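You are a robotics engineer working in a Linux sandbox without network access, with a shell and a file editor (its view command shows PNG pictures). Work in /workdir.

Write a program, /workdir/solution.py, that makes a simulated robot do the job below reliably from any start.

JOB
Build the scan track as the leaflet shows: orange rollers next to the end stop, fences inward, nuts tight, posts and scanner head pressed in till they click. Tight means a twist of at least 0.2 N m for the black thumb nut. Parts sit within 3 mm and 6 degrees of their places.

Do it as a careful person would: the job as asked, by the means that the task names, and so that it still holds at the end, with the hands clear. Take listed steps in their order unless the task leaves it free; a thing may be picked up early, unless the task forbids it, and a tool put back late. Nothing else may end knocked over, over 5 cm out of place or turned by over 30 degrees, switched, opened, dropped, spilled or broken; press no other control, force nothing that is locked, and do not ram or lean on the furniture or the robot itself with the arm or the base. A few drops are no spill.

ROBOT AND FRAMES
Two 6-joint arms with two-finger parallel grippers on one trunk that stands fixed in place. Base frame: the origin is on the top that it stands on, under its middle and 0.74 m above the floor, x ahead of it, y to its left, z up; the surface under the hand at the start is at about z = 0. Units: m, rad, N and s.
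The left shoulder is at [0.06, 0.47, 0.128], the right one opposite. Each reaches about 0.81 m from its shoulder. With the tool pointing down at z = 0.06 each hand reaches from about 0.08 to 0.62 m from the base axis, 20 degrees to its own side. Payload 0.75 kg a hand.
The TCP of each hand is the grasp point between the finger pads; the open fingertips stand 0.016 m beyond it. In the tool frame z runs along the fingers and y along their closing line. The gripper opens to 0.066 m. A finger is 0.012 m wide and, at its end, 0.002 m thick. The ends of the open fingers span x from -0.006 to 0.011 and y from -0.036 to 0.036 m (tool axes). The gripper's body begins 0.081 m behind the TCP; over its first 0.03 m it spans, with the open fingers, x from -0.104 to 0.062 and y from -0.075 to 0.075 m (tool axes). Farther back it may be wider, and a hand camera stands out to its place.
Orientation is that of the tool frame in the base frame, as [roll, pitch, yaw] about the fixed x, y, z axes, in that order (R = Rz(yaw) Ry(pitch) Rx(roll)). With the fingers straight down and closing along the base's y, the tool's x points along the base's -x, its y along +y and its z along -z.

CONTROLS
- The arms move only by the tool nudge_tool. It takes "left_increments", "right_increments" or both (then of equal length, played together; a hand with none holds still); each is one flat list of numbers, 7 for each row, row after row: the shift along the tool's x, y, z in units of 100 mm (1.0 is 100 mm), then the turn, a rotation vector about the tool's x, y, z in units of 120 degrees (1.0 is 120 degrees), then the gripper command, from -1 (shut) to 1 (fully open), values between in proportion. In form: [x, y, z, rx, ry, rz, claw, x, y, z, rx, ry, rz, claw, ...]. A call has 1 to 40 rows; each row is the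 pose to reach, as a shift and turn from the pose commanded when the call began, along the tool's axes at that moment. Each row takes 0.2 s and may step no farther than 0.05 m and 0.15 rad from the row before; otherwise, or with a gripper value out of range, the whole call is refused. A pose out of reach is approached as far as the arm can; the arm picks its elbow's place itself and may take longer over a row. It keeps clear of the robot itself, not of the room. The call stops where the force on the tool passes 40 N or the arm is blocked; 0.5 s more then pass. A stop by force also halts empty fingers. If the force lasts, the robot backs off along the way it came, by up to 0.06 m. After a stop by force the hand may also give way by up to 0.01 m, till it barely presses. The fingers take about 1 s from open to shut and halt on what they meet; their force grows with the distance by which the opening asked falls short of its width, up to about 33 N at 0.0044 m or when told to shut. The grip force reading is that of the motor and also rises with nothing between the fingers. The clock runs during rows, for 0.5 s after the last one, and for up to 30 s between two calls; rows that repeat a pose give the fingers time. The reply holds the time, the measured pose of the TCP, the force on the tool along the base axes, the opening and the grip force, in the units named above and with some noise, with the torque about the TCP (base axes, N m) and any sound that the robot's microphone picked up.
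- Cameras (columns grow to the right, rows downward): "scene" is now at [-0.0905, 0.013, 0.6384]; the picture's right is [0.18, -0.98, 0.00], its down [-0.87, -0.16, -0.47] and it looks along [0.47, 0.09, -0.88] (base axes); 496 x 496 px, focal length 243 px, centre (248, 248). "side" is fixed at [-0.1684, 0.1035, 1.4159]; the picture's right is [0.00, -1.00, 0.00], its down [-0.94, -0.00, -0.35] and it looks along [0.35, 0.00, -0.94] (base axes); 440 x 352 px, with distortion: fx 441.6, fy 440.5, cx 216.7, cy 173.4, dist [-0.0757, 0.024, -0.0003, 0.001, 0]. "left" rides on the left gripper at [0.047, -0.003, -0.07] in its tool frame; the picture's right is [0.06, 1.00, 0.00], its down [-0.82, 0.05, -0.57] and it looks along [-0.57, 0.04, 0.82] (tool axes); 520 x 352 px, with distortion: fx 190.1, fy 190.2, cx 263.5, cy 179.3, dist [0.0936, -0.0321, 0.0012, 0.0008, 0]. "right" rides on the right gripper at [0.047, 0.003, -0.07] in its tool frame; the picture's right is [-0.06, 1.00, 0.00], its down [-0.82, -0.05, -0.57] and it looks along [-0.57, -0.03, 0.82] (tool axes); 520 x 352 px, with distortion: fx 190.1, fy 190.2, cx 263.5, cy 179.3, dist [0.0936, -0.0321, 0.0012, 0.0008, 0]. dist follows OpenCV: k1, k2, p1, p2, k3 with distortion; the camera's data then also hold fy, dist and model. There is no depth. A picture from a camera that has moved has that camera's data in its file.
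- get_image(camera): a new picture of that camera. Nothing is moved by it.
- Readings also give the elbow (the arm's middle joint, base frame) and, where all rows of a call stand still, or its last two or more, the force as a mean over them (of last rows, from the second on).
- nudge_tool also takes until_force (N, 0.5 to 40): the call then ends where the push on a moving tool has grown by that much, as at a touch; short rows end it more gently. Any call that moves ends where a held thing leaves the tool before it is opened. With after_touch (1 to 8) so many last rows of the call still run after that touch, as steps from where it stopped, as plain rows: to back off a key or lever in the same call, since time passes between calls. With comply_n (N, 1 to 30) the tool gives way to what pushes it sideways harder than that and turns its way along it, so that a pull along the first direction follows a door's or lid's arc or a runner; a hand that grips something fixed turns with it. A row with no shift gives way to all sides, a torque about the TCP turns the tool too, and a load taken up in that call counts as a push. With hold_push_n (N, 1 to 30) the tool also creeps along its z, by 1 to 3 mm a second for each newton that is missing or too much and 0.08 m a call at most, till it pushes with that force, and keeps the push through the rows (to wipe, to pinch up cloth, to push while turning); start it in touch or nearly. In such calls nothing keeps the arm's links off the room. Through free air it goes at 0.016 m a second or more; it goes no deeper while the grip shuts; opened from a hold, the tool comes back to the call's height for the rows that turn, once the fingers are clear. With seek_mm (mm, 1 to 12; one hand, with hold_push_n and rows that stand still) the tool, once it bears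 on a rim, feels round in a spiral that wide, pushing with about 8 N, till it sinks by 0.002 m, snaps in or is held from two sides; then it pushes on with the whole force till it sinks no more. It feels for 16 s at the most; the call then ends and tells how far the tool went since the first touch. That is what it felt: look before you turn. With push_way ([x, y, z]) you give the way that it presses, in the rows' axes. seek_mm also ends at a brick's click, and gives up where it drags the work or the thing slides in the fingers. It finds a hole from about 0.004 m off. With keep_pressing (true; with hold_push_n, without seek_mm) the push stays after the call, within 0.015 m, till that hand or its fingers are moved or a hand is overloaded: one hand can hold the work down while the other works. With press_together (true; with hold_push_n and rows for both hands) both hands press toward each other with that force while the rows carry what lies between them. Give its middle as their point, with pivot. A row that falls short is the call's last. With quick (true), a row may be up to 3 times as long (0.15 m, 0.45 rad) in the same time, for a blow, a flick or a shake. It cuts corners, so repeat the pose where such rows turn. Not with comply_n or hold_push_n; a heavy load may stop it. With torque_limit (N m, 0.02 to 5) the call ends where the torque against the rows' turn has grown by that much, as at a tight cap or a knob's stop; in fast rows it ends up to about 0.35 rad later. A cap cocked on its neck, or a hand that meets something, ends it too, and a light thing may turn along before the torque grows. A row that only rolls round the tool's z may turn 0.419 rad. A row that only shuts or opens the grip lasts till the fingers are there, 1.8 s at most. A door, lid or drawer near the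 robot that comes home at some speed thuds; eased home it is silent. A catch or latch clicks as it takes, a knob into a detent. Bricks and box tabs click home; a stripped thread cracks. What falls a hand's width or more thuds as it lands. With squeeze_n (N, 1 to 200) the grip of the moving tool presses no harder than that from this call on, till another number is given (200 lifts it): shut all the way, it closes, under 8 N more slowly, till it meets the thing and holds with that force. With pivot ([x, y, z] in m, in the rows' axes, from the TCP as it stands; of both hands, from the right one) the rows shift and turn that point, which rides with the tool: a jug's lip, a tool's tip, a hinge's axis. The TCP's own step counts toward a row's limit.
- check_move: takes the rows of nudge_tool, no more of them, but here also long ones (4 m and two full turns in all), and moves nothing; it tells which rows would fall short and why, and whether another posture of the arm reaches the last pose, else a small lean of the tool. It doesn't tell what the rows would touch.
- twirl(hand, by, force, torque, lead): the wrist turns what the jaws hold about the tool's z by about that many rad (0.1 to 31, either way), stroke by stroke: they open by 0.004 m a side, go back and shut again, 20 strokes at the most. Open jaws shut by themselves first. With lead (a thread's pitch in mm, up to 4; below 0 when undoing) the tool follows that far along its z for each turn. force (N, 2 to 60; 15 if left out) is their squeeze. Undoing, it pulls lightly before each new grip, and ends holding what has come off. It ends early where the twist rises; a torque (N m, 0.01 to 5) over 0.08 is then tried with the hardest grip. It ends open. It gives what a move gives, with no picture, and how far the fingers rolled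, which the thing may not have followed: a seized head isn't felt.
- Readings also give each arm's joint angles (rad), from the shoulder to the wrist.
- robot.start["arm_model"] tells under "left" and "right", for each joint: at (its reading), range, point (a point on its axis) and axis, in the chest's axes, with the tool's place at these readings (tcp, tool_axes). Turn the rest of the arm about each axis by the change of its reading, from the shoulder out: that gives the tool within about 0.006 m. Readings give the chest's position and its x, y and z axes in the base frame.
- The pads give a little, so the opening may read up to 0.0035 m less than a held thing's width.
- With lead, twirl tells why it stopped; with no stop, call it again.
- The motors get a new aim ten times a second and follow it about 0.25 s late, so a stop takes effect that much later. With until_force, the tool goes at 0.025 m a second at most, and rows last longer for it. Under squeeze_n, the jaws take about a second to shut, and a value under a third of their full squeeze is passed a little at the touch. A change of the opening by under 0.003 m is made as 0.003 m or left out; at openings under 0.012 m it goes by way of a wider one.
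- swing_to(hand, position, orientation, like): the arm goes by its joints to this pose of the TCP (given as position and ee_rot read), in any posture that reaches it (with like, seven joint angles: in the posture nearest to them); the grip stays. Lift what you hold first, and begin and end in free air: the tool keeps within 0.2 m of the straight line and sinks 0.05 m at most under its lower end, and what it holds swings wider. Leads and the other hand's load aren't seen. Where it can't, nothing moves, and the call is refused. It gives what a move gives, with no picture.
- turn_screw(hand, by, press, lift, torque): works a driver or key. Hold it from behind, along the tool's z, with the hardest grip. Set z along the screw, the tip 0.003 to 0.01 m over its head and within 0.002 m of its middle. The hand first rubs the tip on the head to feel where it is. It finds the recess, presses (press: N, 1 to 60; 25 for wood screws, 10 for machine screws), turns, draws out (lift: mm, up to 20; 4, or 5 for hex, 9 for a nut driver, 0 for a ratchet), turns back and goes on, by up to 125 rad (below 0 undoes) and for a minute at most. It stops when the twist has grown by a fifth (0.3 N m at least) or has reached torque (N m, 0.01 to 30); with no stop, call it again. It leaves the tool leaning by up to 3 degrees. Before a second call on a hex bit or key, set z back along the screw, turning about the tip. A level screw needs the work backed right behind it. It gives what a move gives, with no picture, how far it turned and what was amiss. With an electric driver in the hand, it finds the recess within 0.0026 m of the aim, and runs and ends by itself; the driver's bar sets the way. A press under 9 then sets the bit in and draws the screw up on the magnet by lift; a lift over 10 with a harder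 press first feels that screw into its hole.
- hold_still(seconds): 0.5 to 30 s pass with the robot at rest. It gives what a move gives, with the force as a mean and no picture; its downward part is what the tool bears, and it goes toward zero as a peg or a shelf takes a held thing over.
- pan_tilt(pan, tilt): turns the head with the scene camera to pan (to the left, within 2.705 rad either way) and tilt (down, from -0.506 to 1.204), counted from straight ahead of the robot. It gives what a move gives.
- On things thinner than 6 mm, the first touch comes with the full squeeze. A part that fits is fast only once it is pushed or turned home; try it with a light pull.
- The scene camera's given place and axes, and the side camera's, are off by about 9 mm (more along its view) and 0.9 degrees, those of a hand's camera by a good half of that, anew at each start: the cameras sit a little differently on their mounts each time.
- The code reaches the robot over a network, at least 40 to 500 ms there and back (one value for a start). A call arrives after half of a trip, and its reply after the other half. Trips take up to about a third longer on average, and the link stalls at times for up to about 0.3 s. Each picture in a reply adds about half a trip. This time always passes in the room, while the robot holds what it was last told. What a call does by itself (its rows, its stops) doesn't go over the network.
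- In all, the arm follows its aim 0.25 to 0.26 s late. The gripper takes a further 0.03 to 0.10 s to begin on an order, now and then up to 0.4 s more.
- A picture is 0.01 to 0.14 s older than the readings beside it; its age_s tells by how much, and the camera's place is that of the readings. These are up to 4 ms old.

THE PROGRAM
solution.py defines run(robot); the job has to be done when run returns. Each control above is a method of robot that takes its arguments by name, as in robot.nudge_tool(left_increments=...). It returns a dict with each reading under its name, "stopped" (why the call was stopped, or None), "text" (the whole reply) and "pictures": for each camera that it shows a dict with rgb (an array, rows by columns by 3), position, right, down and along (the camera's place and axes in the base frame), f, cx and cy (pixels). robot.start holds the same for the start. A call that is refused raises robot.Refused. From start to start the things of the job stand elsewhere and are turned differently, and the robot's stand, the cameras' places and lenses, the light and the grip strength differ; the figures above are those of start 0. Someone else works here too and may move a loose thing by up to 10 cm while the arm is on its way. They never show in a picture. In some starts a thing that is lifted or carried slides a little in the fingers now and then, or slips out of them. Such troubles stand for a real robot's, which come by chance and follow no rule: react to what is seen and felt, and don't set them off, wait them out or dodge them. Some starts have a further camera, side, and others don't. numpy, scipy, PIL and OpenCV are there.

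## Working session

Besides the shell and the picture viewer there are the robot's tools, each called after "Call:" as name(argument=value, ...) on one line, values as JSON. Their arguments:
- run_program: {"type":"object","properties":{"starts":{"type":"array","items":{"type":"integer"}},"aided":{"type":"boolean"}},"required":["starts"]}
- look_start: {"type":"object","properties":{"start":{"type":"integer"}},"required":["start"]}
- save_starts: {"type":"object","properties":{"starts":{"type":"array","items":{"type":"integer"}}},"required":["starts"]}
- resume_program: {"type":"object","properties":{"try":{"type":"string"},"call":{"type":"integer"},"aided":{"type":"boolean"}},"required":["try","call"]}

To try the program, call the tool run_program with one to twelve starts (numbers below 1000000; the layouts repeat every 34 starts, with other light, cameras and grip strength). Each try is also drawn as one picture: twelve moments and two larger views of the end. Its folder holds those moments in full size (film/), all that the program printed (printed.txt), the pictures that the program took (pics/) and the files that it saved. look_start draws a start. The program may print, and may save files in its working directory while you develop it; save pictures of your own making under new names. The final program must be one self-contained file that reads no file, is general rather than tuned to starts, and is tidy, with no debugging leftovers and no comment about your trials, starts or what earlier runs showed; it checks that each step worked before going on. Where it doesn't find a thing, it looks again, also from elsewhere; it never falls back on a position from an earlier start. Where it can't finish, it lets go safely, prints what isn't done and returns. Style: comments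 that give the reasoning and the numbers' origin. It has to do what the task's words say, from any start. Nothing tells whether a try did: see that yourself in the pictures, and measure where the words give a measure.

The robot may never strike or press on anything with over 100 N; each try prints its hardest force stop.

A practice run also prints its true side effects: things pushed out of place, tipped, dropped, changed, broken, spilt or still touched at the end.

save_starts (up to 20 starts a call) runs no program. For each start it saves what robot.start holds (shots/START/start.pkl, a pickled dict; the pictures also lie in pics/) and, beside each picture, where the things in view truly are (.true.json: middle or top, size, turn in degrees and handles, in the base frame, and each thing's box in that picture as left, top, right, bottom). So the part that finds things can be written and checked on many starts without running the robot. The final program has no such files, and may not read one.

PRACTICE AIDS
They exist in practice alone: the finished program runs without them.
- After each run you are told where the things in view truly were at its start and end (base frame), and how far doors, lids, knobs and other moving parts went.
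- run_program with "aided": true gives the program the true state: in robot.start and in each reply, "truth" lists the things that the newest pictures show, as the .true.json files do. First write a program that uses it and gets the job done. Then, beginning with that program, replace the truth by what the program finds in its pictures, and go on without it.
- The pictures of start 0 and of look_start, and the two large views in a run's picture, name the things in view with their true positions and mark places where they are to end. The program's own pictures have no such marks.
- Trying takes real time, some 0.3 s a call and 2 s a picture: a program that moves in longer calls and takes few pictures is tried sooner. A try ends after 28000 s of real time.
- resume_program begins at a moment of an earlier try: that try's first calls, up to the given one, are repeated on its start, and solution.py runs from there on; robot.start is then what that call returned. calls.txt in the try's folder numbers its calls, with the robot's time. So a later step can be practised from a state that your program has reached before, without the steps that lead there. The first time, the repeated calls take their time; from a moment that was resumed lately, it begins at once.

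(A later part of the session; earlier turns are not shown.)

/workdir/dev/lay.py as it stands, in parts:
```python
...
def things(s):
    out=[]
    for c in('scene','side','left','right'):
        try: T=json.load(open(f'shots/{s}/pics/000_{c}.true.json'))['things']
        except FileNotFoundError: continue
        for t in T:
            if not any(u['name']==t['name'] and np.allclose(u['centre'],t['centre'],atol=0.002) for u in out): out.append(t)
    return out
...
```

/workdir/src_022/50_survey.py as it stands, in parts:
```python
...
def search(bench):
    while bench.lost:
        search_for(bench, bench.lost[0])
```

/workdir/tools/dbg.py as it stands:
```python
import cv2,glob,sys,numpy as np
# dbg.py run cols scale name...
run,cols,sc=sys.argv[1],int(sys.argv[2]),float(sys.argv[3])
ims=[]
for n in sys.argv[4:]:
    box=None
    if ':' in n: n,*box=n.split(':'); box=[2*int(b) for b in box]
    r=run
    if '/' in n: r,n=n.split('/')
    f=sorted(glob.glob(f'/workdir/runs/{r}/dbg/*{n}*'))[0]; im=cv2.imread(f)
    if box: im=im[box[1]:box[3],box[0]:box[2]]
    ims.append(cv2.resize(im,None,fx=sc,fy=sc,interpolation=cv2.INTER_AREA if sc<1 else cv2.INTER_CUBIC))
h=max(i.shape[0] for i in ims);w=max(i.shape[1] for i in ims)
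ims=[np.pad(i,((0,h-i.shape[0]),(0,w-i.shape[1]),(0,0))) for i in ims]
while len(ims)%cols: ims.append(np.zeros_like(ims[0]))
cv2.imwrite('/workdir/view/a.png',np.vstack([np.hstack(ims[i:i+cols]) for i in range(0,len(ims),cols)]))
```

```bash
cd /workdir && cat src/20_vision.py
```

```text
# ------------------------------------------------------------------------------------ vision

# Hue (degrees), its tolerance, and the least and most saturation of each colour, in the plane of
# log(red / green) and log(blue / green) with the grey table as zero. Measured on the parts.
HUES = {"blue": (152, 25, 0.25, 2.0), "orange": (-52, 14, 0.75, 3.0), "red": (-5, 20, 0.5, 3.0),
        "yellow": (-81, 12, 0.7, 4.0), "wood": (-53, 22, 0.2, 0.75), "green": (-138, 30, 0.3, 3.0)}
UNDECIDED = 0.3         # the score of what a picture does not show; a clear edge scores about 0.6, none 0.1


def ramp(values, low, high):
    return np.clip((values - low) / (high - low), 0, 1)


def local_median(values, bound, size):
    levels = np.rint(255 * ramp(values, -bound, bound)).astype(np.uint8)
    return (cv2.medianBlur(levels, size) / 127.5 - 1) * bound


class Picture:
    """A picture with its camera's true pose, the table's grey in it, and a mask of what the robot hides."""

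    def __init__(self, data, pose, grey=None):
        self.rgb = np.asarray(data["rgb"])[..., :3]
        self.size = np.array(self.rgb.shape[1::-1])
        self.pose, self.grey = pose, grey
        self.focus = np.array([data["f"], data.get("fy", data["f"])])
        self.centre = np.array([data["cx"], data["cy"]])
        self.lens = np.array(data.get("dist", np.zeros(5)), float)
        self.hidden = np.zeros(self.rgb.shape[:2], bool)
        # The square root evens out the grain, so that edges on dark parts count as well.
        self.smooth = cv2.GaussianBlur(np.sqrt(255 * self.rgb.astype(np.float32)), (0, 0), 0.7)
        self.maps = {}

    def pixels(self, local):
        """Where points given in the camera's frame show (OpenCV's lens model)."""
        depth = np.maximum(local[..., 2], 1.0)
        x, y = local[..., 0] / depth, local[..., 1] / depth
        square = np.minimum(x * x + y * y, 3.0)
        k1, k2, p1, p2 = self.lens[:4]
        gain = 1 + k1 * square + k2 * square * square
        return np.stack([x * gain + 2 * p1 * x * y + p2 * (square + 2 * x * x),
                         y * gain + 2 * p2 * x * y + p1 * (square + 2 * y * y)], -1) * self.focus + self.centre

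    def project(self, pose, points):
        return self.pixels(apply(invert(self.pose) @ pose, points))

    def on_level(self, pixels, height):
        """The points at a height that show at these pixels."""
        rays = np.c_[(pixels - self.centre) / self.focus, np.ones(len(pixels))] * 100
        for _ in range(8):
            rays[:, :2] += (pixels - self.pixels(rays)) / self.focus * 90
        rays = rays @ self.pose[:3, :3].T
        return self.pose[:3, 3] + rays * ((height - self.pose[2, 3]) / np.minimum(rays[:, 2], -1e-6))[:, None]

    def index(self, pixels):
        """Rows and columns of pixels, and which of them are in view."""
        whole = np.rint(np.clip(pixels, -9, 9999)).astype(np.int32)
        seen = ((whole > 2) & (whole < self.size - 3)).all(-1)
        whole[~seen] = 0
        return whole[..., 1], whole[..., 0], seen & ~self.hidden[whole[..., 1], whole[..., 0]]

    def hide(self, pose, solids, margin):
        """Mask the convex hull of each set of points."""
        mask = np.zeros(self.hidden.shape, np.uint8)
        for points in solids:
            outline = np.clip(self.project(pose, points), -3000, 3000).astype(np.int32)
            cv2.fillConvexPoly(mask, cv2.convexHull(outline), 1)
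        self.hidden |= cv2.dilate(mask, cv2.getStructuringElement(cv2.MORPH_ELLIPSE, (2 * margin + 1,) * 2)) > 0

    def table_grey(self):
        """The table's colour: it is the commonest bright, unsaturated one in front of the robot."""
        rows, columns, seen = self.index(self.project(np.eye(4), lattice(range(50, 550, 10), range(-400, 400, 10), [0])))
        if seen.sum() < 200:
            rows, columns, seen = *np.nonzero(~self.hidden), slice(None)
        colours = self.rgb[rows[seen], columns[seen]] + 4.0
        colours = colours[np.ptp(np.log(colours), axis=1) < 0.45]
        return np.median(colours[colours.sum(1) >= np.median(colours.sum(1))], 0)

    def colour(self, name):
        """How well each pixel has a colour, from 0 to 1."""
        if name not in self.maps:
            logs = np.log((cv2.GaussianBlur(self.rgb.astype(np.float32), (0, 0), 0.5) + 4) / self.grey)
            red, blue, light = logs[..., 0] - logs[..., 1], logs[..., 2] - logs[..., 1], logs.mean(2)
            saturation = np.hypot(red, blue)
            plain = ramp(saturation, 0.3, 0.18)
            if name in HUES:
                hue, tolerance, least, most = HUES[name]
                off = np.abs((np.arctan2(blue, red) / DEG - hue + 180) % 360 - 180)
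                match = (ramp(off, 1.4 * tolerance, 0.7 * tolerance) * ramp(saturation, 0.7 * least, 1.2 * least)
                         * ramp(saturation, 1.2 * most, 0.8 * most))
            elif name == "cream":
                # It is only 0.1 to 0.2 more yellow than the table, whose own tint varies with the light by half of that.
                tint, grey = cv2.blur(red / 2 - blue, (3, 3)), (saturation < 0.25) & (light > -0.9) & ~self.hidden
                tint -= local_median(np.where(grey, tint, np.median(np.r_[tint[grey], 0])), 0.3, 81)
                match = ramp(tint, 0.03, 0.08) * ramp(saturation, 0.38, 0.28) * ramp(light, -1.0, -0.7)
            else:
                # Light varies over the table, so brightness is taken against the neighbourhood's.
                light = light - np.maximum(local_median(light, 2, 41), -0.35)
                rough = cv2.blur(norm(np.stack(np.gradient(cv2.GaussianBlur(light, (0, 0), 0.8)), -1)), (3, 3))
                match = plain * {"black": ramp(light, -0.45, -0.8), "steel": ramp(rough, 0.015, 0.05) * ramp(light, -1.2, -0.8),
                                 "table": ramp(light, -0.5, -0.35) * ramp(rough, 0.06, 0.04)}[name]
            self.maps[name] = match.astype(np.float32)
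        return self.maps[name]

    def edge_map(self, reach):
        """For eight directions, how clearly an edge across that direction runs within some pixels."""
        if reach not in self.maps:
            across = cv2.Sobel(self.smooth, cv2.CV_32F, 1, 0) / 8
            down = cv2.Sobel(self.smooth, cv2.CV_32F, 0, 1) / 8
            xx, xy, yy = (across * across).sum(2), (across * down).sum(2), (down * down).sum(2)
            strength, direction = (xx + yy) / (xx + yy + 36), 0.5 * np.arctan2(2 * xy, xx - yy)
            disc = cv2.getStructuringElement(cv2.MORPH_ELLIPSE, (2 * reach - 1,) * 2)
            self.maps[reach] = np.array([
                cv2.GaussianBlur(cv2.dilate(strength * np.cos(direction - np.float32(k * np.pi / 8)) ** 8, disc),
                                 (0, 0), 0.7 * reach) for k in range(8)])
        return self.maps[reach]

    def edges_along(self, pixels, normals, reach):
        """Offsets and clarity of the four strongest edges on a short line through each pixel."""
        offsets = np.arange(-reach - 1, reach + 1.01, 0.5)
        profile = 0
        for beside in (-1, 0, 1):
            line = (pixels + beside * normals[:, ::-1] * [-1, 1])[:, None] + offsets[:, None] * normals[:, None]
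            profile += cv2.remap(self.smooth, line.astype(np.float32), None, cv2.INTER_LINEAR,
                                 borderMode=cv2.BORDER_REPLICATE) / 3
        rise = profile[:, 2:] - profile[:, :-2]
        slope = norm(rise)
        before, here, after = slope[:, :-2], slope[:, 1:-1], slope[:, 2:]
        peaks = np.where((here > before) & (here >= after) & (here > 2), here / (here + 8), 0)
        places = offsets[2:-2] + 0.25 * (before - after) / np.minimum(before - 2 * here + after, -1e-6)
        # Blur spreads light, not its root, so the steepest place lies a little to the dark side of the edge.
        places += (rise[:, 1:-1] ** 3 / (profile[:, 2:-2] + 20)).sum(2) / (here ** 2 + 1)
        best = np.argsort(-peaks, 1)[:, :4]
        return np.take_along_axis(places, best, 1), np.take_along_axis(peaks, best, 1)


class Shape:
    """A rigid thing: edges to look for, convex solids that hide edges, and rounded boxes to keep clear of."""

    def __init__(self):
        self.lines, self.rings, self.rods, self.solids, self.blocks = [], [], [], [], []

    def line(self, *corners):
        corners = np.array(corners, float)
        self.lines += list(zip(corners[:-1], corners[1:]))

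    def ring(self, centre, radius, axis=Z):
        self.rings.append((np.array(centre, float), radius, axis))

    def solid(self, corners):
        self.solids.append(np.unique(np.round(ConvexHull(corners).equations, 5), axis=0))

    def block(self, low, high, radius=0.0):
        low, high = np.minimum(low, high), np.maximum(low, high)
        self.blocks.append(((low + high) / 2, np.maximum((high - low) / 2 - radius, 0), radius))

    def box(self, low, high, radius=0.0):
        """Rounded edges show only in the outline, as rods do."""
        corners = lattice(*zip(np.add(low, radius), np.subtract(high, radius)))
        edges = [(a, b) for a, b in itertools.combinations(corners, 2) if (a != b).sum() == 1]
        if radius:
            self.rods += [(a, radius, norm(b - a), (b - a) / norm(b - a)) for a, b in edges]
            ways = np.delete(lattice(*[(-1, 0, 1)] * 3), 13, 0)
            corners = (corners[:, None] + radius * ways / norm(ways)[:, None]).reshape(-1, 3)
        else:
            self.lines += edges
        self.solid(corners)
        self.block(low, high, radius)

    def rod(self, start, radius, length, axis=Z, rims=(0, 1)):
        start, (along, u, v) = np.array(start, float), np.roll(np.eye(3), -axis, 0)
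        self.rods.append((start, radius, length, along))
        for end in rims:
            self.ring(start + end * length * along, radius, axis)
        rim = start + radius * 0.99 * np.array([np.cos(a) * u + np.sin(a) * v for a in np.arange(16) * np.pi / 8])
        self.solid(np.r_[rim, rim + length * along])
        self.block(start - radius * (u + v), start + radius * (u + v) + length * along, min(radius, length / 2))

    def boxes(self):
        """The corners of boxes that about fill the blocks."""
        return [middle + (half + 0.8 * radius) * CUBE for middle, half, radius in self.blocks]

    def edge_points(self, eye, pitch):
        """Points on the edges and on the rods' outlines as seen from the eye, with their directions."""
        lines, points, directions = list(self.lines), [], []
        for start, radius, length, along in self.rods:
            toward = eye - start - along * (along @ (eye - start))
            near = min(radius / max(norm(toward), 1e-6), 0.999)
            toward /= max(norm(toward), 1e-6)
            for side in (1, -1):
                foot = start + radius * (near * toward + side * np.sqrt(1 - near ** 2) * np.cross(along, toward))
                lines.append((foot, foot + length * along))
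        for start, end in lines:
            count = max(1, int(norm(end - start) / pitch))
            points.append(np.linspace(start, end, count + 2)[1:-1])
            directions.append(np.tile((end - start) / norm(end - start), (count, 1)))
        for centre, radius, axis in self.rings:
            _, u, v = np.roll(np.eye(3), -axis, 0)
            angles = np.linspace(0, 2 * np.pi, max(8, int(8 * radius / pitch)), endpoint=False)[:, None]
            points.append(centre + radius * (np.cos(angles) * u + np.sin(angles) * v))
            directions.append(np.cos(angles) * v - np.sin(angles) * u)
        return np.concatenate(points), np.concatenate(directions)

    def hides(self, eye, points):
        hidden = np.zeros(len(points), bool)
        for planes in self.solids:
            closing = (points - eye) @ planes[:, :3].T + 1e-9
            crossing = -(planes[:, :3] @ eye + planes[:, 3] + 0.2) / closing
            hidden |= np.where(closing < 0, crossing, 0).max(1) < np.minimum(np.where(closing > 0, crossing, 1).min(1), 1)
        return hidden


class Outline:
    """The edge points of a shape that a picture should show, given the other things that may hide them."""

    def __init__(self, picture, shape, pose, others=()):
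        eye = (invert(pose) @ picture.pose)[:3, 3]
        pitch = max(1.2, 2.5 * norm(eye) / picture.focus[0])
        points, directions = shape.edge_points(eye, pitch)
        local = apply(invert(picture.pose) @ pose, points)
        pixels = picture.pixels(local)
        tangents = picture.project(pose, points + 0.1 * directions) - pixels
        end_on = norm(tangents) * local[:, 2] < 0.03 * picture.focus[0]
        # Where perspective crowds the points to under 2 px apart, they are thinned out.
        spaced = np.diff(np.floor(np.cumsum(np.minimum(norm(tangents) * 5 * pitch, 1))), prepend=0) > 0
        keep = np.flatnonzero(picture.index(pixels)[2] & (local[:, 2] > 20) & ~end_on & spaced)
        keep = keep[~shape.hides(eye, points[keep])]
        for other, place in others:
            keep = keep[~other.hides((invert(place) @ picture.pose)[:3, 3], apply(invert(place) @ pose, points[keep]))]
        self.points, self.pixels = points[keep], pixels[keep]
        self.normals = tangents[keep, ::-1] * [-1, 1] / norm(tangents[keep])[:, None]
        # A long part's few end points tell as much about its place as all its long edges do. So each
        # point has a share in each of the shape's axes, by how squarely it lies across that axis.
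        # Two points' worth is held back, for an axis that the picture shows nothing of.
        across = (self.slopes(picture, pose) * local[keep, 2:] / picture.focus[0]) ** 2
        self.shares = across / (across.sum(0) + 2)

    def slopes(self, picture, pose):
        """How far each point moves across its edge (px) for a millimetre along each of the shape's axes."""
        moved = picture.project(pose, self.points + 0.01 * np.eye(3)[:, None]) - picture.project(pose, self.points)
        return (moved * self.normals).sum(2).T / 0.01


class Fit:
    """A fitted pose, the information that its edge points gave, and how clearly they bear out each of its axes."""

    def __init__(self, pose, support=np.zeros(3), information=np.zeros((6, 6)), points=0, strain=0.0):
        self.pose, self.support, self.information, self.points = pose, support, information, points
        self.worth = support.mean() - 0.005 * strain        # three deviations from the prior cost 0.05
        self.score = support[:Z].min()      # a height is known from what a thing rests on, and often hard to see
        self.colour = 0.0

    def clear(self, kind):
        """Whether it bears out a thing that was not known to be there."""
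        return self.score > kind.least_fit and self.support.mean() > 0.35 and self.colour >= kind.least_colour


def fit_edges(picture, shape, pose, prior, covariance, others=()):
    """Pull a shape's edges onto the picture's by robust least squares, held by what was known before."""
    stiffness = np.linalg.inv(covariance)
    for reach, width in ((6, 2.5), (4, 1.4), (3, 0.9)):
        outline = Outline(picture, shape, pose, others)
        if len(outline.points) < 10:
            return Fit(pose)
        places, clarity = picture.edges_along(outline.pixels, outline.normals, reach)
        each = np.arange(len(places))
        for _ in range(4):
            pixels = picture.project(pose, outline.points)
            misses = ((pixels - outline.pixels) * outline.normals).sum(1)[:, None] - places
            weights = clarity / (1 + (misses / width) ** 2) ** 2
            miss, weight = misses[each, weights.argmax(1)], weights.max(1)
            slopes = outline.slopes(picture, pose)
            slopes = np.c_[slopes, np.cross(outline.points, slopes)]
            # Neighbouring points share their errors, so each counts as good to only 1 px.
            information = slopes.T @ (slopes * weight[:, None])
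            pull = slopes.T @ (weight * miss) + stiffness @ step_between(prior, pose)
            pose = pose @ from_step(-np.linalg.solve(information + stiffness, pull))
    step = step_between(prior, pose)
    return Fit(pose, UNDECIDED + (weight - UNDECIDED) @ outline.shares, information, len(places), step @ stiffness @ step)


def scatter(covariance, count):
    return np.random.default_rng(count).multivariate_normal(np.zeros(6), covariance, count, method="eigh")


def colour_score(picture, kind, poses, without=None):
    """How well poses put a thing's coloured points on their colours, and its surroundings off them."""
    total = 0
    for colour, weight, points in kind.patches:
        if colour != without:
            rows, columns, seen = picture.index(picture.project(poses, points))
            total += weight * np.where(seen, picture.colour(colour)[rows, columns], UNDECIDED).mean(-1)
    return total


def measure(picture, kind, prior, covariance, others=(), slides=()):
    """The best pose near a prior one: a random search that narrows down, then edge fits of its winners.

    If only some of its edges fit there, it is also tried shifted by each of the slides.
    """
    outline = Outline(picture, kind.shape, prior, others)
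    if len(outline.points) < 10:
        return Fit(prior)
    some = np.searchsorted(np.cumsum(outline.shares.sum(1)), outline.shares.sum() * np.arange(0.5, 200) / 200)
    points = outline.points[some]
    directions = np.rint(np.arctan2(*outline.normals[some].T[::-1]) * 8 / np.pi).astype(int) % 8
    blur = norm(picture.project(prior @ from_step(scatter(covariance, 40)), points) - outline.pixels[some]).mean()
    steps = scatter(covariance, int(np.clip(300 * blur, 400, 8000)))
    for reach, narrowing in ((4, 0.25), (4, 0.15), (2, 0.08), (1, 0))[(0 if blur > 6 else 2):]:
        poses = prior @ from_step(steps)
        rows, columns, seen = picture.index(picture.project(poses, points))
        score = np.where(seen, picture.edge_map(reach)[directions, rows, columns], 0.2).mean(1)
        score += 0.3 * colour_score(picture, kind, poses, without="steel")      # from near, steel only mirrors
        score -= 0.003 * (steps @ np.linalg.inv(covariance) * steps).sum(1)
        winners = steps[np.argsort(-score)[:30]]
        steps = np.repeat(winners, 25, 0) + narrowing * scatter(covariance, 750)
    starts = [prior] + list(prior @ from_step(winners[[0, 1, 10]]))

    def merit(fit):
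        return fit.support.mean() + 0.3 * colour_score(picture, kind, fit.pose, without="steel")

    best = max((fit_edges(picture, kind.shape, pose, prior, covariance, others) for pose in starts), key=merit)
    if len(slides) and best.support.max() > 0.25 and best.support.min() < 0.4:
        slid = best.pose @ shift(*slides.T)
        other = max((fit_edges(picture, kind.shape, pose, pose, covariance, others) for pose in slid), key=merit)
        best = other if merit(other) > merit(best) + 0.08 else best
    best.colour = max(colour_score(picture, kind, best.pose), 0)
    return best


def guess_poses(picture, kind, rest, count, allowed):
    """The poses that fit a thing's colours best, for one way of resting."""
    colour, _, anchors = kind.patches[0]
    anchors, random = apply(rest, anchors), np.random.default_rng(0)
    pixels = np.argwhere((picture.colour(colour) > 0.5) & ~picture.hidden)[:, ::-1].astype(float)
    seeds = picture.on_level(pixels, anchors[:, Z].mean())
    seeds = seeds[allowed(seeds)]
    if not len(seeds):
        return
    # Each guess puts some point of that colour on some pixel of that colour.
    draws = int(np.clip(40 * len(seeds), 2000, 30000))
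    seeds, anchors = random.choice(seeds, draws), random.choice(anchors, draws)
    guesses = (shift(seeds[:, X], seeds[:, Y]) @ turn(Z, random.uniform(-1, 1, draws) * kind.most_turned)
               @ shift(-anchors[:, X], -anchors[:, Y]) @ rest)
    scores = np.concatenate([colour_score(picture, kind, some) for some in np.array_split(guesses, 10)])
    for _ in range(count):
        if scores.max() < 0.2:
            return
        pose = guesses[scores.argmax()]
        for side, yaw in ((8, 6), (4, 3), (2, 1)):
            near = pose @ from_step(scatter(doubt(pose, side, 0, yaw, 0), 400))
            pose = near[colour_score(picture, kind, near).argmax()]
        scores[kind.overlap(guesses[scores.argmax()], guesses) | kind.overlap(pose, guesses)] = 0
        yield pose
        if kind.has_ends:       # colour alone does not tell them apart
            middle = apply(pose, kind.patches[0][2]).mean(0)
            yield shift(*middle) @ turn(Z, np.pi) @ shift(*-middle) @ pose


def detect(picture, kind, rests, count, allowed, others, deviations):
    """Up to count things of a kind that rest in one of these ways where allowed(points) holds, best first."""
    fits = [measure(picture, kind, pose, doubt(pose, *deviations), others, kind.slides)
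            for rest in rests for pose in guess_poses(picture, kind, rest, count + 4, allowed)]
    found = []
    for fit in sorted(fits, key=lambda each: -each.support.mean() * each.colour):
        if (fit.support.mean() * fit.colour > kind.least_found and allowed(fit.pose[None, :3, 3])[0]
                and not any(kind.overlap(fit.pose, other.pose) for other in found)):
            found.append(fit)
    return found[:count]
```

```bash
cd /workdir && cat dev/h.py && ls runs/023_start110/pics | head -20 && python3 tools/dbg.py 023_start110 2 0.6 0058_roller_1 0093_roller_0 0074_roller_1 0095_roller_1
```

```text
import glob,pickle,json,sys,time,os
import numpy as np,cv2
np.set_printoptions(suppress=True,precision=2,linewidth=200)
for _p in sorted(glob.glob('/workdir/src/[0-8]*.py')): exec(compile(open(_p).read(),_p,'exec'),globals())
sys.path.insert(0,'/workdir/dev')
from lay import things
class Fake:
    class Refused(Exception): pass
    def __init__(s,start): s.start=start
def shot(s): return pickle.load(open(f'/workdir/shots/{s}/start.pkl','rb'))
def canvas(pic,scale=3,hide=False):
    im=pic.rgb.copy()
    if hide: im[pic.hidden]=im[pic.hidden]//2+np.array([60,0,60],np.uint8)
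    return cv2.resize(np.ascontiguousarray(im[...,::-1]),None,fx=scale,fy=scale,interpolation=cv2.INTER_CUBIC)
def dots(im,px,scale=3,col=(0,255,0),r=1):
    for u,v in px:
        x,y=int(round((u+.5)*scale-.5)),int(round((v+.5)*scale-.5))
        if 0<=x<im.shape[1] and 0<=y<im.shape[0]: im[y:y+r,x:x+r]=col
def draw(im,pic,kind,pose,scale=3,col=(0,255,0),others=(),r=2):
    dots(im,Outline(pic,kind.shape,pose,others).pixels,scale,col,r)
def crop(im,scale,x0,y0,x1,y1): return im[y0*scale:y1*scale,x0*scale:x1*scale]
def tile(ims,cols):
    h=max(i.shape[0] for i in ims);w=max(i.shape[1] for i in ims)
    ims=[np.pad(i,((0,h-i.shape[0]),(0,w-i.shape[1]),(0,0))) for i in ims]
    while len(ims)%cols: ims.append(np.zeros_like(ims[0]))
    return np.vstack([np.hstack(ims[i:i+cols]) for i in range(0,len(ims),cols)])
def save(im,name='a'): cv2.imwrite(f'/workdir/view/{name}.png',im)
def yaw_of(T): return np.degrees(np.arctan2(T[1,0],T[0,0]))
def show(T): return '(%.1f %.1f %.1f | yaw %.1f tilt %.1f)'%(*T[:3,3],yaw_of(T),np.degrees(np.arccos(np.clip(T[2,2],-1,1))))
def load_log(run):
    f=open(glob.glob(f'/workdir/runs/{run}/log.pkl')[0],'rb'); L=[]
    while True:
        try: L.append(pickle.load(f))
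        except EOFError: break
    for name,kw,r in L[1:]:
        if isinstance(r,dict):
            for p in (r.get('pictures') or {}).values(): p['rgb']=cv2.imdecode(p['rgb'],1)
    return L
class Loader(pickle.Unpickler):
    def persistent_load(s,pid): return None if pid=='robot' else globals()[pid[6:]] if pid.startswith('class ') else globals()[pid]
def load_ck(run,n=None):
    fs=sorted(glob.glob(f'/workdir/runs/{run}/ck/*.pkl'))
    if n is not None: fs=[f for f in fs if int(os.path.basename(f)[:4])<=n]
    return Loader(open(fs[-1],'rb')).load()
class One:
    def __init__(s,r,start=None): s.r=r; s.start=start
    def get_image(s,camera): return s.r
def pic_at(L,n,bench):
    bench.robot=One(L[n][2],L[0][2]); cam=L[n][1]['camera']
    r=next(L[k][2] for k in range(n,-1,-1) if isinstance(L[k][2],dict) and 'left_position' in L[k][2])
    for a in bench.arms: a.clicks=0; a.read(r)
    return bench.picture(cam)
def true_bench(s):
    b=Bench(Fake(shot(s))); T=things(s); P=lambda t,z=0:shift(*(1000*np.array(t['centre'][:2])),z)@turn(Z,t['yaw']*DEG)
    for a in b.arms: a.joints=a.parking.copy()
    g=lambda n:[t for t in T if n in t['name']]
    b.parts.append(Part(FRAME,P(g('frame')[0],5)))
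    ro=np.array([t['centre'][:2] for t in g('roller')])*1000; tray=Part(TRAY,shift(ro[:,0].min()+138,ro[0,1])); b.parts.append(tray)
    for t in g('roller'): b.parts.append(Part(ORANGE if 'brake' in t['name'] else STEEL,shift(*(1000*np.array(t['centre'])))@turn(Z,np.pi/2),tray))
    st=Part(STAND,shift(ro[:,0].min()+193,ro[0,1]-620)); b.parts.append(st)
    for y in STAND_PLACES: b.parts.append(Part(POST if y else HEAD,st.pose@shift(0,y,STAND_TOP),st))
    for k,n in((STOP,'end stop'),(RAIL,'rail'),(BEAM,'beam'),(NUT,'nut')):
        for t in g(n): b.parts.append(Part(k,P(t)))
    b.parts.append(Part(LEAFLET,shift(ro[:,0].min()+320,max(ro[0,1]-315,-68))@turn(Y,30.5*DEG)))
    return b
def load_cases(run,keep=lambda c:True):
    C=[]
    with open(f'/workdir/runs/{run}/cases.pkl','rb') as f:
        while True:
            try: C.append(pickle.load(f))
            except EOFError: break
    C=[c for c in C if keep(c)]; want={c['n'] for c in C}; D={}
    with open(f'/workdir/runs/{run}/log.pkl','rb') as f:
        n=-1
        while True:
            try: name,kw,r=pickle.load(f); n+=1
            except EOFError: break
            if n in want: D[n]=r['pictures'][kw['camera']]
    for c in C: c['data']=D[c['n']]; c['run']=run
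    return C
def case_pic(c):
    p=Picture(dict(c['data'],rgb=cv2.imdecode(c['data']['rgb'],1)),c['camera'],c['grey']); p.hidden=cv2.imdecode(c['hidden'],0)>0
    return p,globals()[c['kind']],[(globals()[a].shape,b) for a,b in c['others']]
def firsts(C):
    seen=set(); return [c for c in C if not((c['n'],c['kind']) in seen or seen.add((c['n'],c['kind'])))]
def s6(s): return '[%.1f %.1f %.1f|%.1f %.1f %.1f]'%(*s[:3],*np.degrees(s[3:]))
def bright(im,top=99.5): return np.clip(255*(im/np.percentile(im,top))**.8,0,255).astype(np.uint8)
000_left.json
000_left.png
000_right.json
000_right.png
000_scene.json
000_scene.png
000_side.json
000_side.png
008_scene.json
008_scene.png
011_right.json
011_right.png
013_right.json
013_right.png
017_right.json
017_right.png
021_left.json
021_left.png
024_left.json
024_left.png
```

View /workdir/view/a.png

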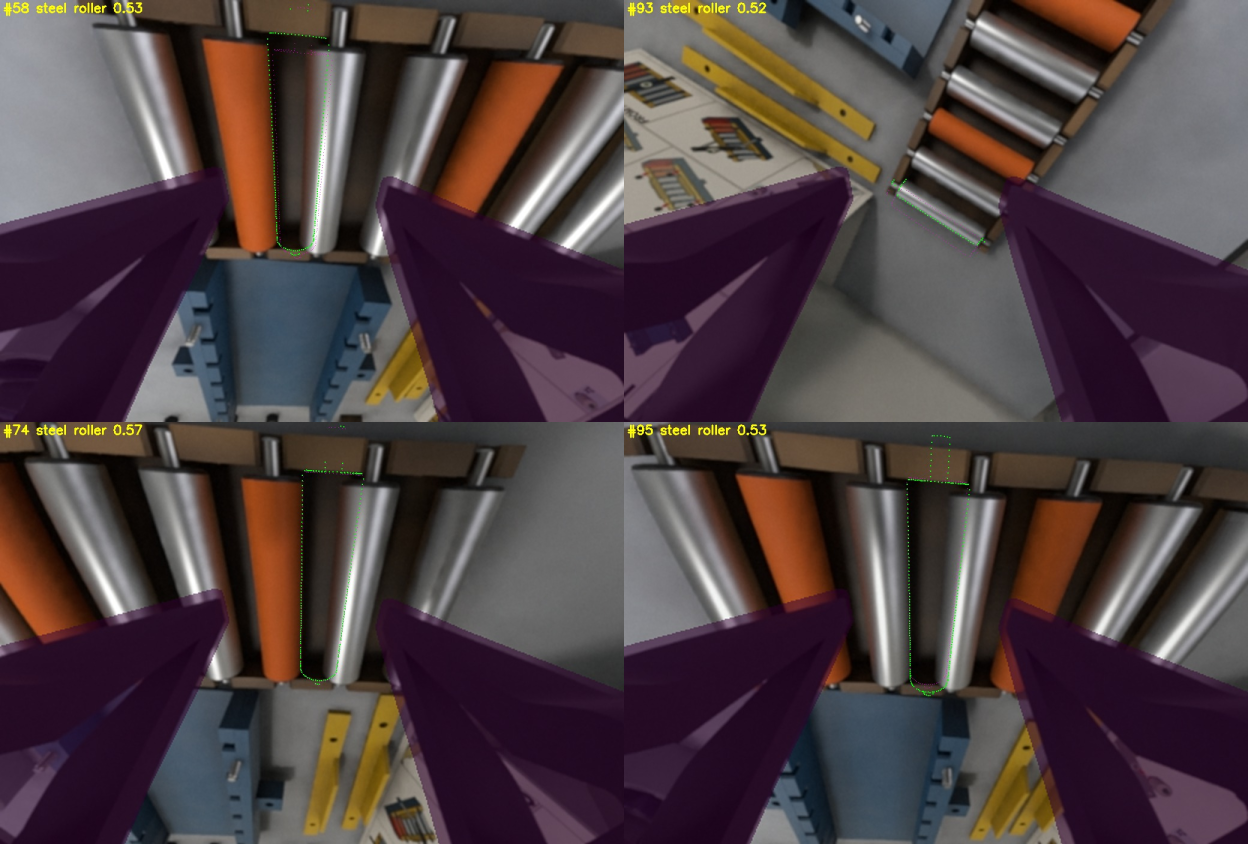

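```bash
cd /workdir && cat src/90_dev.py | sed -n 1,130p | grep -n "cases\|def \|dbg" | head -30; cat dev/lay.py | head -20; cat > dev/t_tray.py <<'EOF'
from h import *
import re
# tray detection error (second survey) against the truth, from the logs
for d in sorted(glob.glob('/workdir/runs/0[12][0-9]_start*')):
    if int(os.path.basename(d)[:3])<17 or not os.path.exists(d+'/dev.log'): continue
    s=int(d.split('start')[1]); ls=[l for l in open(d+'/dev.log') if 'detect tray' in l]
    try: T=things(s%34)
    except Exception as e: print(d,e); continue
    ro=np.array([t['centre'][:2] for t in T if 'roller' in t['name']])*1000; c=(ro[:,0].min()+138,ro[0,1])
    out=[]
    for l in ls[1:2]:
        m=re.search(r'\((\S+) (\S+) (\S+)\|yaw (\S+).*\) (\S+) col (\S+)',l)
        out.append('%.0f %.0f yaw %s sc %s col %s'%(float(m[1])-c[0],float(m[2])-c[1],m[4],m[5],m[6]) if m else 'none')
    print(os.path.basename(d),out)
EOF
python3 dev/t_tray.py | awk '{printf "%s   ", $0; if (NR%2==0) print ""}'
```

```text
6:DEV = dict(n=0, base=0, pics=0, draw=True, t0=time.time(), depth=0, out='dbg', log='dev.log')
10:def show(T):
14:def show6(s):
18:def log(*a):
24:    def __init__(self, robot):
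29:    def __getattr__(self, name):
30:        def call(**kw):
55:def overlay(picture, kind, prior, fit, others):
71:def measure(picture, kind, prior, covariance, others=(), slides=()):
75:        with open('cases.pkl', 'ab') as f:
85:def detect(picture, kind, rests, count, *more):
94:    def persistent_id(self, obj):
104:    def persistent_load(self, pid):
108:def checkpoint(obj, tag=''):
115:def restore(path):
123:def run(robot):
import json,numpy as np,glob
def things(s):
    out=[]
    for c in('scene','side','left','right'):
        try: T=json.load(open(f'shots/{s}/pics/000_{c}.true.json'))['things']
        except FileNotFoundError: continue
        for t in T:
            if not any(u['name']==t['name'] and np.allclose(u['centre'],t['centre'],atol=0.002) for u in out): out.append(t)
    return out
if __name__=='__main__':
  L=np.array([0.06,0.47]);R=np.array([0.06,-0.47])
  for s in range(34):
    T=things(s); g=lambda n:[t for t in T if n in t['name']]
    F=g('frame')[0]; c=np.array(F['centre'][:2]); a=np.radians(F['yaw']); M=np.array([[np.cos(a),-np.sin(a)],[np.sin(a),np.cos(a)]])
    f=lambda x,y:c+M@[x,y]; d=lambda p:'%2.0f/%2.0f'%(100*np.linalg.norm(p-L),100*np.linalg.norm(p-R))
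    ro=np.array([t['centre'][:2] for t in g('roller')]); st=np.array([ro[:,0].min()+0.193,ro[0,1]-0.62])
    print('%2d (%.2f %5.2f %4.0f)'%(s,*c,F['yaw']),'s0',d(f(-.159,0)),'s4',d(f(.033,0)),'s5',d(f(.081,0)),'s6',d(f(.129,0)),'E',d(f(.169,0)),'stop',*[d(np.array(t['centre'][:2])) for t in g('end stop')],'ear',d(f(-.015,.106)),d(f(-.015,-.106)),'stand',d(st),'beam',*[d(np.array(t['centre'][:2])) for t in g('beam')],'rail',*[d(np.array(t['centre'][:2])) for t in g('rail')],'ro',d(ro[ro[:,0].argmin()]),d(ro[ro[:,0].argmax()]))
017_start1 ['none']   017_start10 ['none']   
017_start26 ['none']   017_start3 ['none']   
017_start31 ['none']   017_start50 ['none']   
017_start53 ['none']   017_start9 ['none']   
018_start12 ['none']   018_start14 ['none']   
018_start24 ['none']   018_start27 ['none']   
018_start30 ['none']   018_start32 ['none']   
018_start33 ['none']   018_start35 ['none']   
018_start4 ['none']   018_start65 ['none']   
018_start7 ['none']   018_start87 ['none']   
019_start0 []   020_start2 ['none']   
020_start27 ['none']   020_start7 ['none']   
021_start34 ['none']   021_start36 ['none']   
021_start41 ['none']   021_start46 ['none']   
021_start58 ['none']   021_start6 ['none']   
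021_start61 ['none']   021_start66 ['none']   
021_start67 ['none']   021_start69 ['none']   
021_start84 ['none']   021_start99 ['none']   
022_start100 ['2 -4 yaw -0.3 sc 0.47 col 0.64']   022_start11 ['3 -2 yaw -0.0 sc 0.47 col 0.64']   
022_start13 ['-7 3 yaw 0.8 sc 0.45 col 0.68']   022_start15 ['-2 1 yaw -179.8 sc 0.43 col 0.68']   
022_start17 ['-1 -1 yaw 0.5 sc 0.45 col 0.57']   022_start18 ['0 -4 yaw 179.9 sc 0.49 col 0.58']   
022_start20 ['0 1 yaw 0.3 sc 0.47 col 0.56']   022_start21 ['-8 -1 yaw -0.0 sc 0.43 col 0.65']   
022_start22 ['-6 -1 yaw -0.1 sc 0.47 col 0.68']   022_start25 ['4 2 yaw 179.9 sc 0.44 col 0.60']   
022_start28 ['-1 2 yaw 0.6 sc 0.52 col 0.61']   022_start29 ['2 -0 yaw -179.6 sc 0.48 col 0.70']   
023_start103 ['-8 0 yaw -179.6 sc 0.46 col 0.65']   023_start104 ['-2 0 yaw 0.2 sc 0.43 col 0.70']   
023_start105 ['-4 -2 yaw -179.7 sc 0.48 col 0.60']   023_start107 ['-8 5 yaw 0.5 sc 0.46 col 0.34']   
023_start110 ['31 1 yaw -0.1 sc 0.45 col 0.43']   023_start111 ['-7 -0 yaw 0.1 sc 0.47 col 0.67']   
023_start112 ['1 -0 yaw 179.7 sc 0.49 col 0.69']   023_start114 ['-1 3 yaw 0.1 sc 0.43 col 0.74']   
023_start116 ['-1 -1 yaw 179.8 sc 0.45 col 0.57']   023_start118 ['-0 0 yaw -179.6 sc 0.48 col 0.66']   
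023_start121 ['-3 3 yaw 0.4 sc 0.46 col 0.66']   023_start125 ['4 -2 yaw -0.4 sc 0.46 col 0.67']   
```

```bash
cd /workdir && cat src/40_bench.py
```

```text
# --------------------------------------------------------------------------------- the bench

# How far a thing may be from its known pose: deviations of side and height (mm), of yaw and tilt (degrees).
UNCALIBRATED = (14, 12, 2.5, 1.2)       # in a camera that is as far off as the robot's description allows
BY_COLOUR = (5, 2, 2, 0.7)              # where its colours put it
AT_REST = (5, 1.5, 2.5, 0.4)            # lying flat where an overview showed it
JUST_SEEN = (2, 1.5, 1.5, 0.4)          # just measured or set down
ASKEW = (5, 5, 4, 4)                    # perhaps caught on an edge
FALLEN = (6, 12, 4, 8)                  # fallen on other things
STEADY = (1, 0.5, 0.3, 0.1)             # the frame, once the arms are calibrated on it


class Part:
    """A thing on the bench, or a place for one. Its pose is kept relative to its carrier: a part, an arm or none."""

    def __init__(self, kind, pose, carrier=None):
        self.kind = kind
        self.doubt = AT_REST        # how well its pose is known
        self.origin = None          # the place that it last rested at
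        self.seat = None            # the place on the track that it has taken
        self.rolled = 0.0           # how far it has been screwed on
        self.handled = False        # whether it has been lifted, and so may have fallen
        self.failures = []          # the arms and tool poses that have not worked
        self.out_of_reach = []      # the poses at which no hand could take it: it may have been mistaken there
        self.put(pose, carrier)

    def put(self, pose, carrier):
        self.carrier = carrier
        self.local = invert(carrier.pose) @ pose if carrier else pose

    @property
    def pose(self):
        return self.carrier.pose @ self.local if self.carrier else self.local

    def update(self, pose):
        self.put(pose, self.carrier)


def balls(radius, *axes):
    centres = lattice(*axes)
    return np.c_[centres, np.full(len(centres), radius)]


# The hand as balls (x, y, z, radius), from its stated size and from pictures: the fingers' slide,
# the two camera housings, and the wrist. The forearm's balls are given from the wrist back.
HAND_BALLS = np.r_[balls(16, (-24, 0, 24), spread(-64, 64, 18), [-93]), balls(19, (-91, -69, -47), (-12, 12), (-96, -112)),
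                   balls(15, (43, 53), [0], (-73, -87)), balls(38, [0], [0], (-135, -165)), balls(58, [0], [0], [-200])]
FOREARM_BALLS = balls(42, [0], [0], spread(-300, -60, 40))


def hand_balls(gap, held=None):
    """The hand with its fingers, and with what it holds, given as (shape, pose in the tool's frame)."""
    heights = np.array([FINGERTIP, 9, 3, -4, -12, -21, -30, -40, -48, -58, -68])
    low, high, thickness = (np.interp(-heights, -FINGER[:, 0], FINGER[:, k]) for k in (1, 2, 3))
    low, high = np.minimum(low, -6), np.maximum(high, 11)       # the tips' stated span
    fingers = [(x, side * (gap / 2 + y), heights[k], 0) for k in range(len(heights)) for side in (1, -1)
               for x in (low[k], (low[k] + high[k]) / 2, high[k]) for y in (0, thickness[k])]
    return np.r_[HAND_BALLS, fingers, shape_balls(*held) if held else np.zeros((0, 4))]


def shape_balls(shape, pose):
    some = np.concatenate([balls(radius, *[spread(m - h, m + h, 15) if h < 7 else np.linspace(m - h, m + h, 2 + int(h / 8))
                                           for m, h in zip(middle, half)]) for middle, half, radius in shape.blocks])
    return np.c_[apply(pose, some[:, :3]), some[:, 3]]


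class Obstacles:
    """The rounded boxes of some things, given as (shape, pose), and the table."""

    def __init__(self, things):
        blocks = [(invert(pose @ shift(*middle)), half, radius) for shape, pose in things for middle, half, radius in shape.blocks]
        self.frames, self.halves, self.radii = map(np.array, zip(*blocks))

    def distances(self, points, some=slice(None)):
        frames = self.frames[some, :3]
        out = np.abs(frames[..., :3] @ points.T + frames[..., 3:]) - self.halves[some, :, None]
        return np.sqrt((np.maximum(out, 0) ** 2).sum(1)) + np.minimum(out.max(1), 0) - self.radii[some, None]

    def clearance(self, centres, radii, table=True):
        """For each set of balls, the least distance to anything; more than 80 mm is not told exactly."""
        least = []
        for each in np.reshape(centres, (-1, len(radii), 3)):
            middle = each.mean(0, keepdims=True)
            near = self.distances(middle)[:, 0] < (norm(each - middle) + radii).max() + 80
            least.append(min((self.distances(each, near) - radii).min(initial=80),
                             (each[:, 2] - radii).min() if table else np.inf))
        return np.array(least)


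def arm_balls(arm, joints, hand):
    links = arm.links(joints)
    return (np.concatenate([apply(links[-1], hand[:, :3]), apply(links[3], FOREARM_BALLS[:, :3])], -2),
            np.r_[hand[:, 3], FOREARM_BALLS[:, 3]])


def arm_room(obstacles, arm, joints, hand):
    """An arm's clearance from things and from itself. Its own limit is exactly known, and so needs 6 mm less."""
    return np.minimum(obstacles.clearance(*arm_balls(arm, joints, hand)), arm.own_room(joints) + 6)


def free_roll(obstacles, arm, joints):
    """The wrist's widest range about its angle over which the hand's body stays clear."""
    wrists = np.arange(-2.8, 2.81, 0.1)
    room = arm_room(obstacles, arm, np.c_[np.tile(joints[:5], (len(wrists), 1)), wrists], HAND_BALLS)
    blocked = wrists[room < min(10, np.interp(joints[5], wrists, room) - 2)]
    return blocked[blocked < joints[5]].max(initial=-2.9) + 0.1, blocked[blocked > joints[5]].min(initial=2.9) - 0.1


def within_reach(points):
    """Where the job's things can lie: ahead of the trunk, between the arms' feet and their reach."""
    return (points[:, 0] > -70) & (points[:, 0] < 760) & (np.abs(points[:, 1]) < 600)


class Bench:
    """What is known of the things on the table, and moves that keep clear of them."""

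    def __init__(self, robot):
        self.robot = robot
        self.arms = [Arm(robot, hand) for hand in ("left", "right")]
        self.parts, self.lost = [], []
        self.greys, self.scene_error = {}, np.eye(4)
        self.random = np.random.default_rng(0)
        self.anywhere = Shape()     # the layer that a lost part may lie in
        self.anywhere.block((-1000, -1000, -500), (1000, 1000, 70))
        # The head's pole, which leans back, and the arms' feet, as the pictures show them.
        self.trunk = Shape()
        self.trunk.rod((0, 0, -45), 45, 90)
        for z in range(60, 600, 80):
            self.trunk.block((-0.2 * z - 30, -22, z - 55), (-0.2 * z + 30, 22, z + 55), 15)
        for arm in self.arms:
            for half, height in (((102, 45), 20), ((45, 102), 20), ((76, 76), 20)):
                self.trunk.box(np.r_[arm.foot[:2, 3] - half, 0], np.r_[arm.foot[:2, 3] + half, height])
            self.trunk.rod(np.r_[arm.foot[:2, 3], -70], 70, 260)

    def of_kind(self, *kinds):
        return [part for part in self.parts if part.kind in kinds]

    def held_by(self, arm):
        return next((part for part in self.parts if part.carrier is arm), None)

    def others(self, *left_out):
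        return [(part.kind.shape, part.pose) for part in self.parts if part not in left_out]

    def obstacles(self, *left_out, wary=False):
        layer = [(self.anywhere, np.eye(4))] if wary and self.lost else []
        return Obstacles(self.others(*left_out) + [(self.trunk, np.eye(4))] + layer)

    def lose(self, part):
        if part in self.lost:
            return
        if not isinstance(part.carrier, Arm):
            part.origin = Part(part.kind, part.pose, part.carrier)
        part.put(part.pose, None)
        self.parts.remove(part)
        self.lost.append(part)

    def find(self, part, pose, carrier=None, deviations=AT_REST):
        part.put(pose, carrier)
        part.doubt = deviations
        self.lost.remove(part)
        self.parts.append(part)

    def picture(self, camera):
        data = self.robot.get_image(camera=camera)["pictures"][camera]
        arm = next((arm for arm in self.arms if arm.hand == camera), None)
        if arm:
            arm.joints = solve_joints(arm.foot, camera_pose(data) @ invert(arm.mount))
            picture = Picture(data, arm.camera())
            picture.hide(arm.pose, finger_solids(arm.gap), 4)
        else:
            picture = Picture(data, camera_pose(data) @ (self.scene_error if camera == "scene" else np.eye(4)))
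            picture.hide(np.eye(4), [box for box in self.trunk.boxes() if box[:, Z].mean() < 50], 0)
            for each in self.arms:
                centres, radii = arm_balls(each, each.joints, np.r_[HAND_BALLS, balls(25, [0], (-40, 40), (-10, -50))])
                picture.hide(np.eye(4), [centre + 0.8 * radius * CUBE for centre, radius in zip(centres, radii)], 3)
        if camera not in self.greys:
            self.greys[camera] = picture.table_grey()
        picture.grey = self.greys[camera]
        return picture

    def route(self, arm, goal):
        """Joints to pass on the way to the goal: straight if that is clear, else over the lowest clear detour."""
        part = self.held_by(arm)
        hand = hand_balls(max(arm.gap, arm.opening), part and (part.kind.shape, part.local))
        obstacles = self.obstacles(part, wary=True)
        ends = np.array([arm.joints, goal])
        tools = arm.tool(ends)
        room = arm_room(obstacles, arm, ends, hand)

        def shortfalls(path):
            """By how much a path misses the clearance it should have, and the clearance it must have."""
            joints = np.concatenate([np.linspace(a, b, 3 + int(np.abs(b - a).max() / 0.04))
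                                     for a, b in zip([arm.joints] + path, path)])
            clear = arm_room(obstacles, arm, joints, hand)
            # 30 mm cover the sag and the cut corners well; the ends may be tighter, as they are.
            from_ends = apart(arm.tool(joints)[:, None], tools)
            return [(np.minimum(most, (room - 2 + slope * from_ends).min(1)) - clear).max() for most, slope in ((30, 0.3), (12, 0.1))]

        def paths():
            yield [goal]
            climbs = []
            for lift in (0, 35, 70, 110, 160, 220):
                tops = [arm.solve_leaning(raised(tool, tools[:, 2, 3].max() + lift - tool[2, 3])) for tool in tools]
                if all(top is not None for top in tops):
                    climbs.append(tops)
                    yield tops + [goal]
            for _ in range(60 if climbs else 0):
                up, down = climbs[self.random.integers(len(climbs))]
                via = up + self.random.uniform(size=6) * (down - up) + self.random.normal(0, [0.25, 0.25, 0.25, 0.1, 0.2, 0.6])
                yield [up, np.clip(via, LOWEST_JOINTS, HIGHEST_JOINTS), down, goal]

        tried = []
        for path in paths():
            wished, needed = shortfalls(path)
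            if wished <= 0:
                return path
            if needed <= 0:
                tried.append((wished + 0.1 * len(tried), path))
        if not tried:
            raise Trouble(f"no clear way for the {arm.hand} arm")
        return min(tried, key=lambda entry: entry[0])[1]

    def travel(self, arm, goal):
        """Bring an arm to these joints through free air, with the other one out of the way."""
        for other in self.arms:
            if other is not arm:
                self.park(other)
        arm.fix_aim()
        arm.sweep(self.route(arm, goal), 0.6 if self.held_by(arm) else 1.0)

    def park(self, arm):
        if np.abs(arm.joints - arm.parking).max() > 0.1:
            arm.fix_aim()
            arm.sweep(self.route(arm, arm.parking), 1.0)

    def viewpoints(self, arm, targets, nearest, farthest):
        """Postures of all sorts, well clear of everything, that point the hand's camera at one target each."""
        random, count = self.random, len(targets)
        cameras = (turn(Z, random.uniform(-np.pi, np.pi, count)) @ turn(Y, random.uniform(-0.6, 0.9, count))
                   @ turn(X, random.uniform(-0.5, 0.5, count)) @ DOWN @ arm.mount)
        cameras[:, :3, 3] = targets - cameras[:, :3, 2] * random.uniform(nearest, farthest, (count, 1))
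        joints, allowed = arm.solve(cameras @ invert(arm.mount))
        joints = joints[allowed & (arm.tool(joints)[:, 2, 3] > 150) & (cameras[:, 2, 2] < -0.7)][:200]
        return joints[arm_room(self.obstacles(wary=True), arm, joints, hand_balls(OPEN)) > 70]
```

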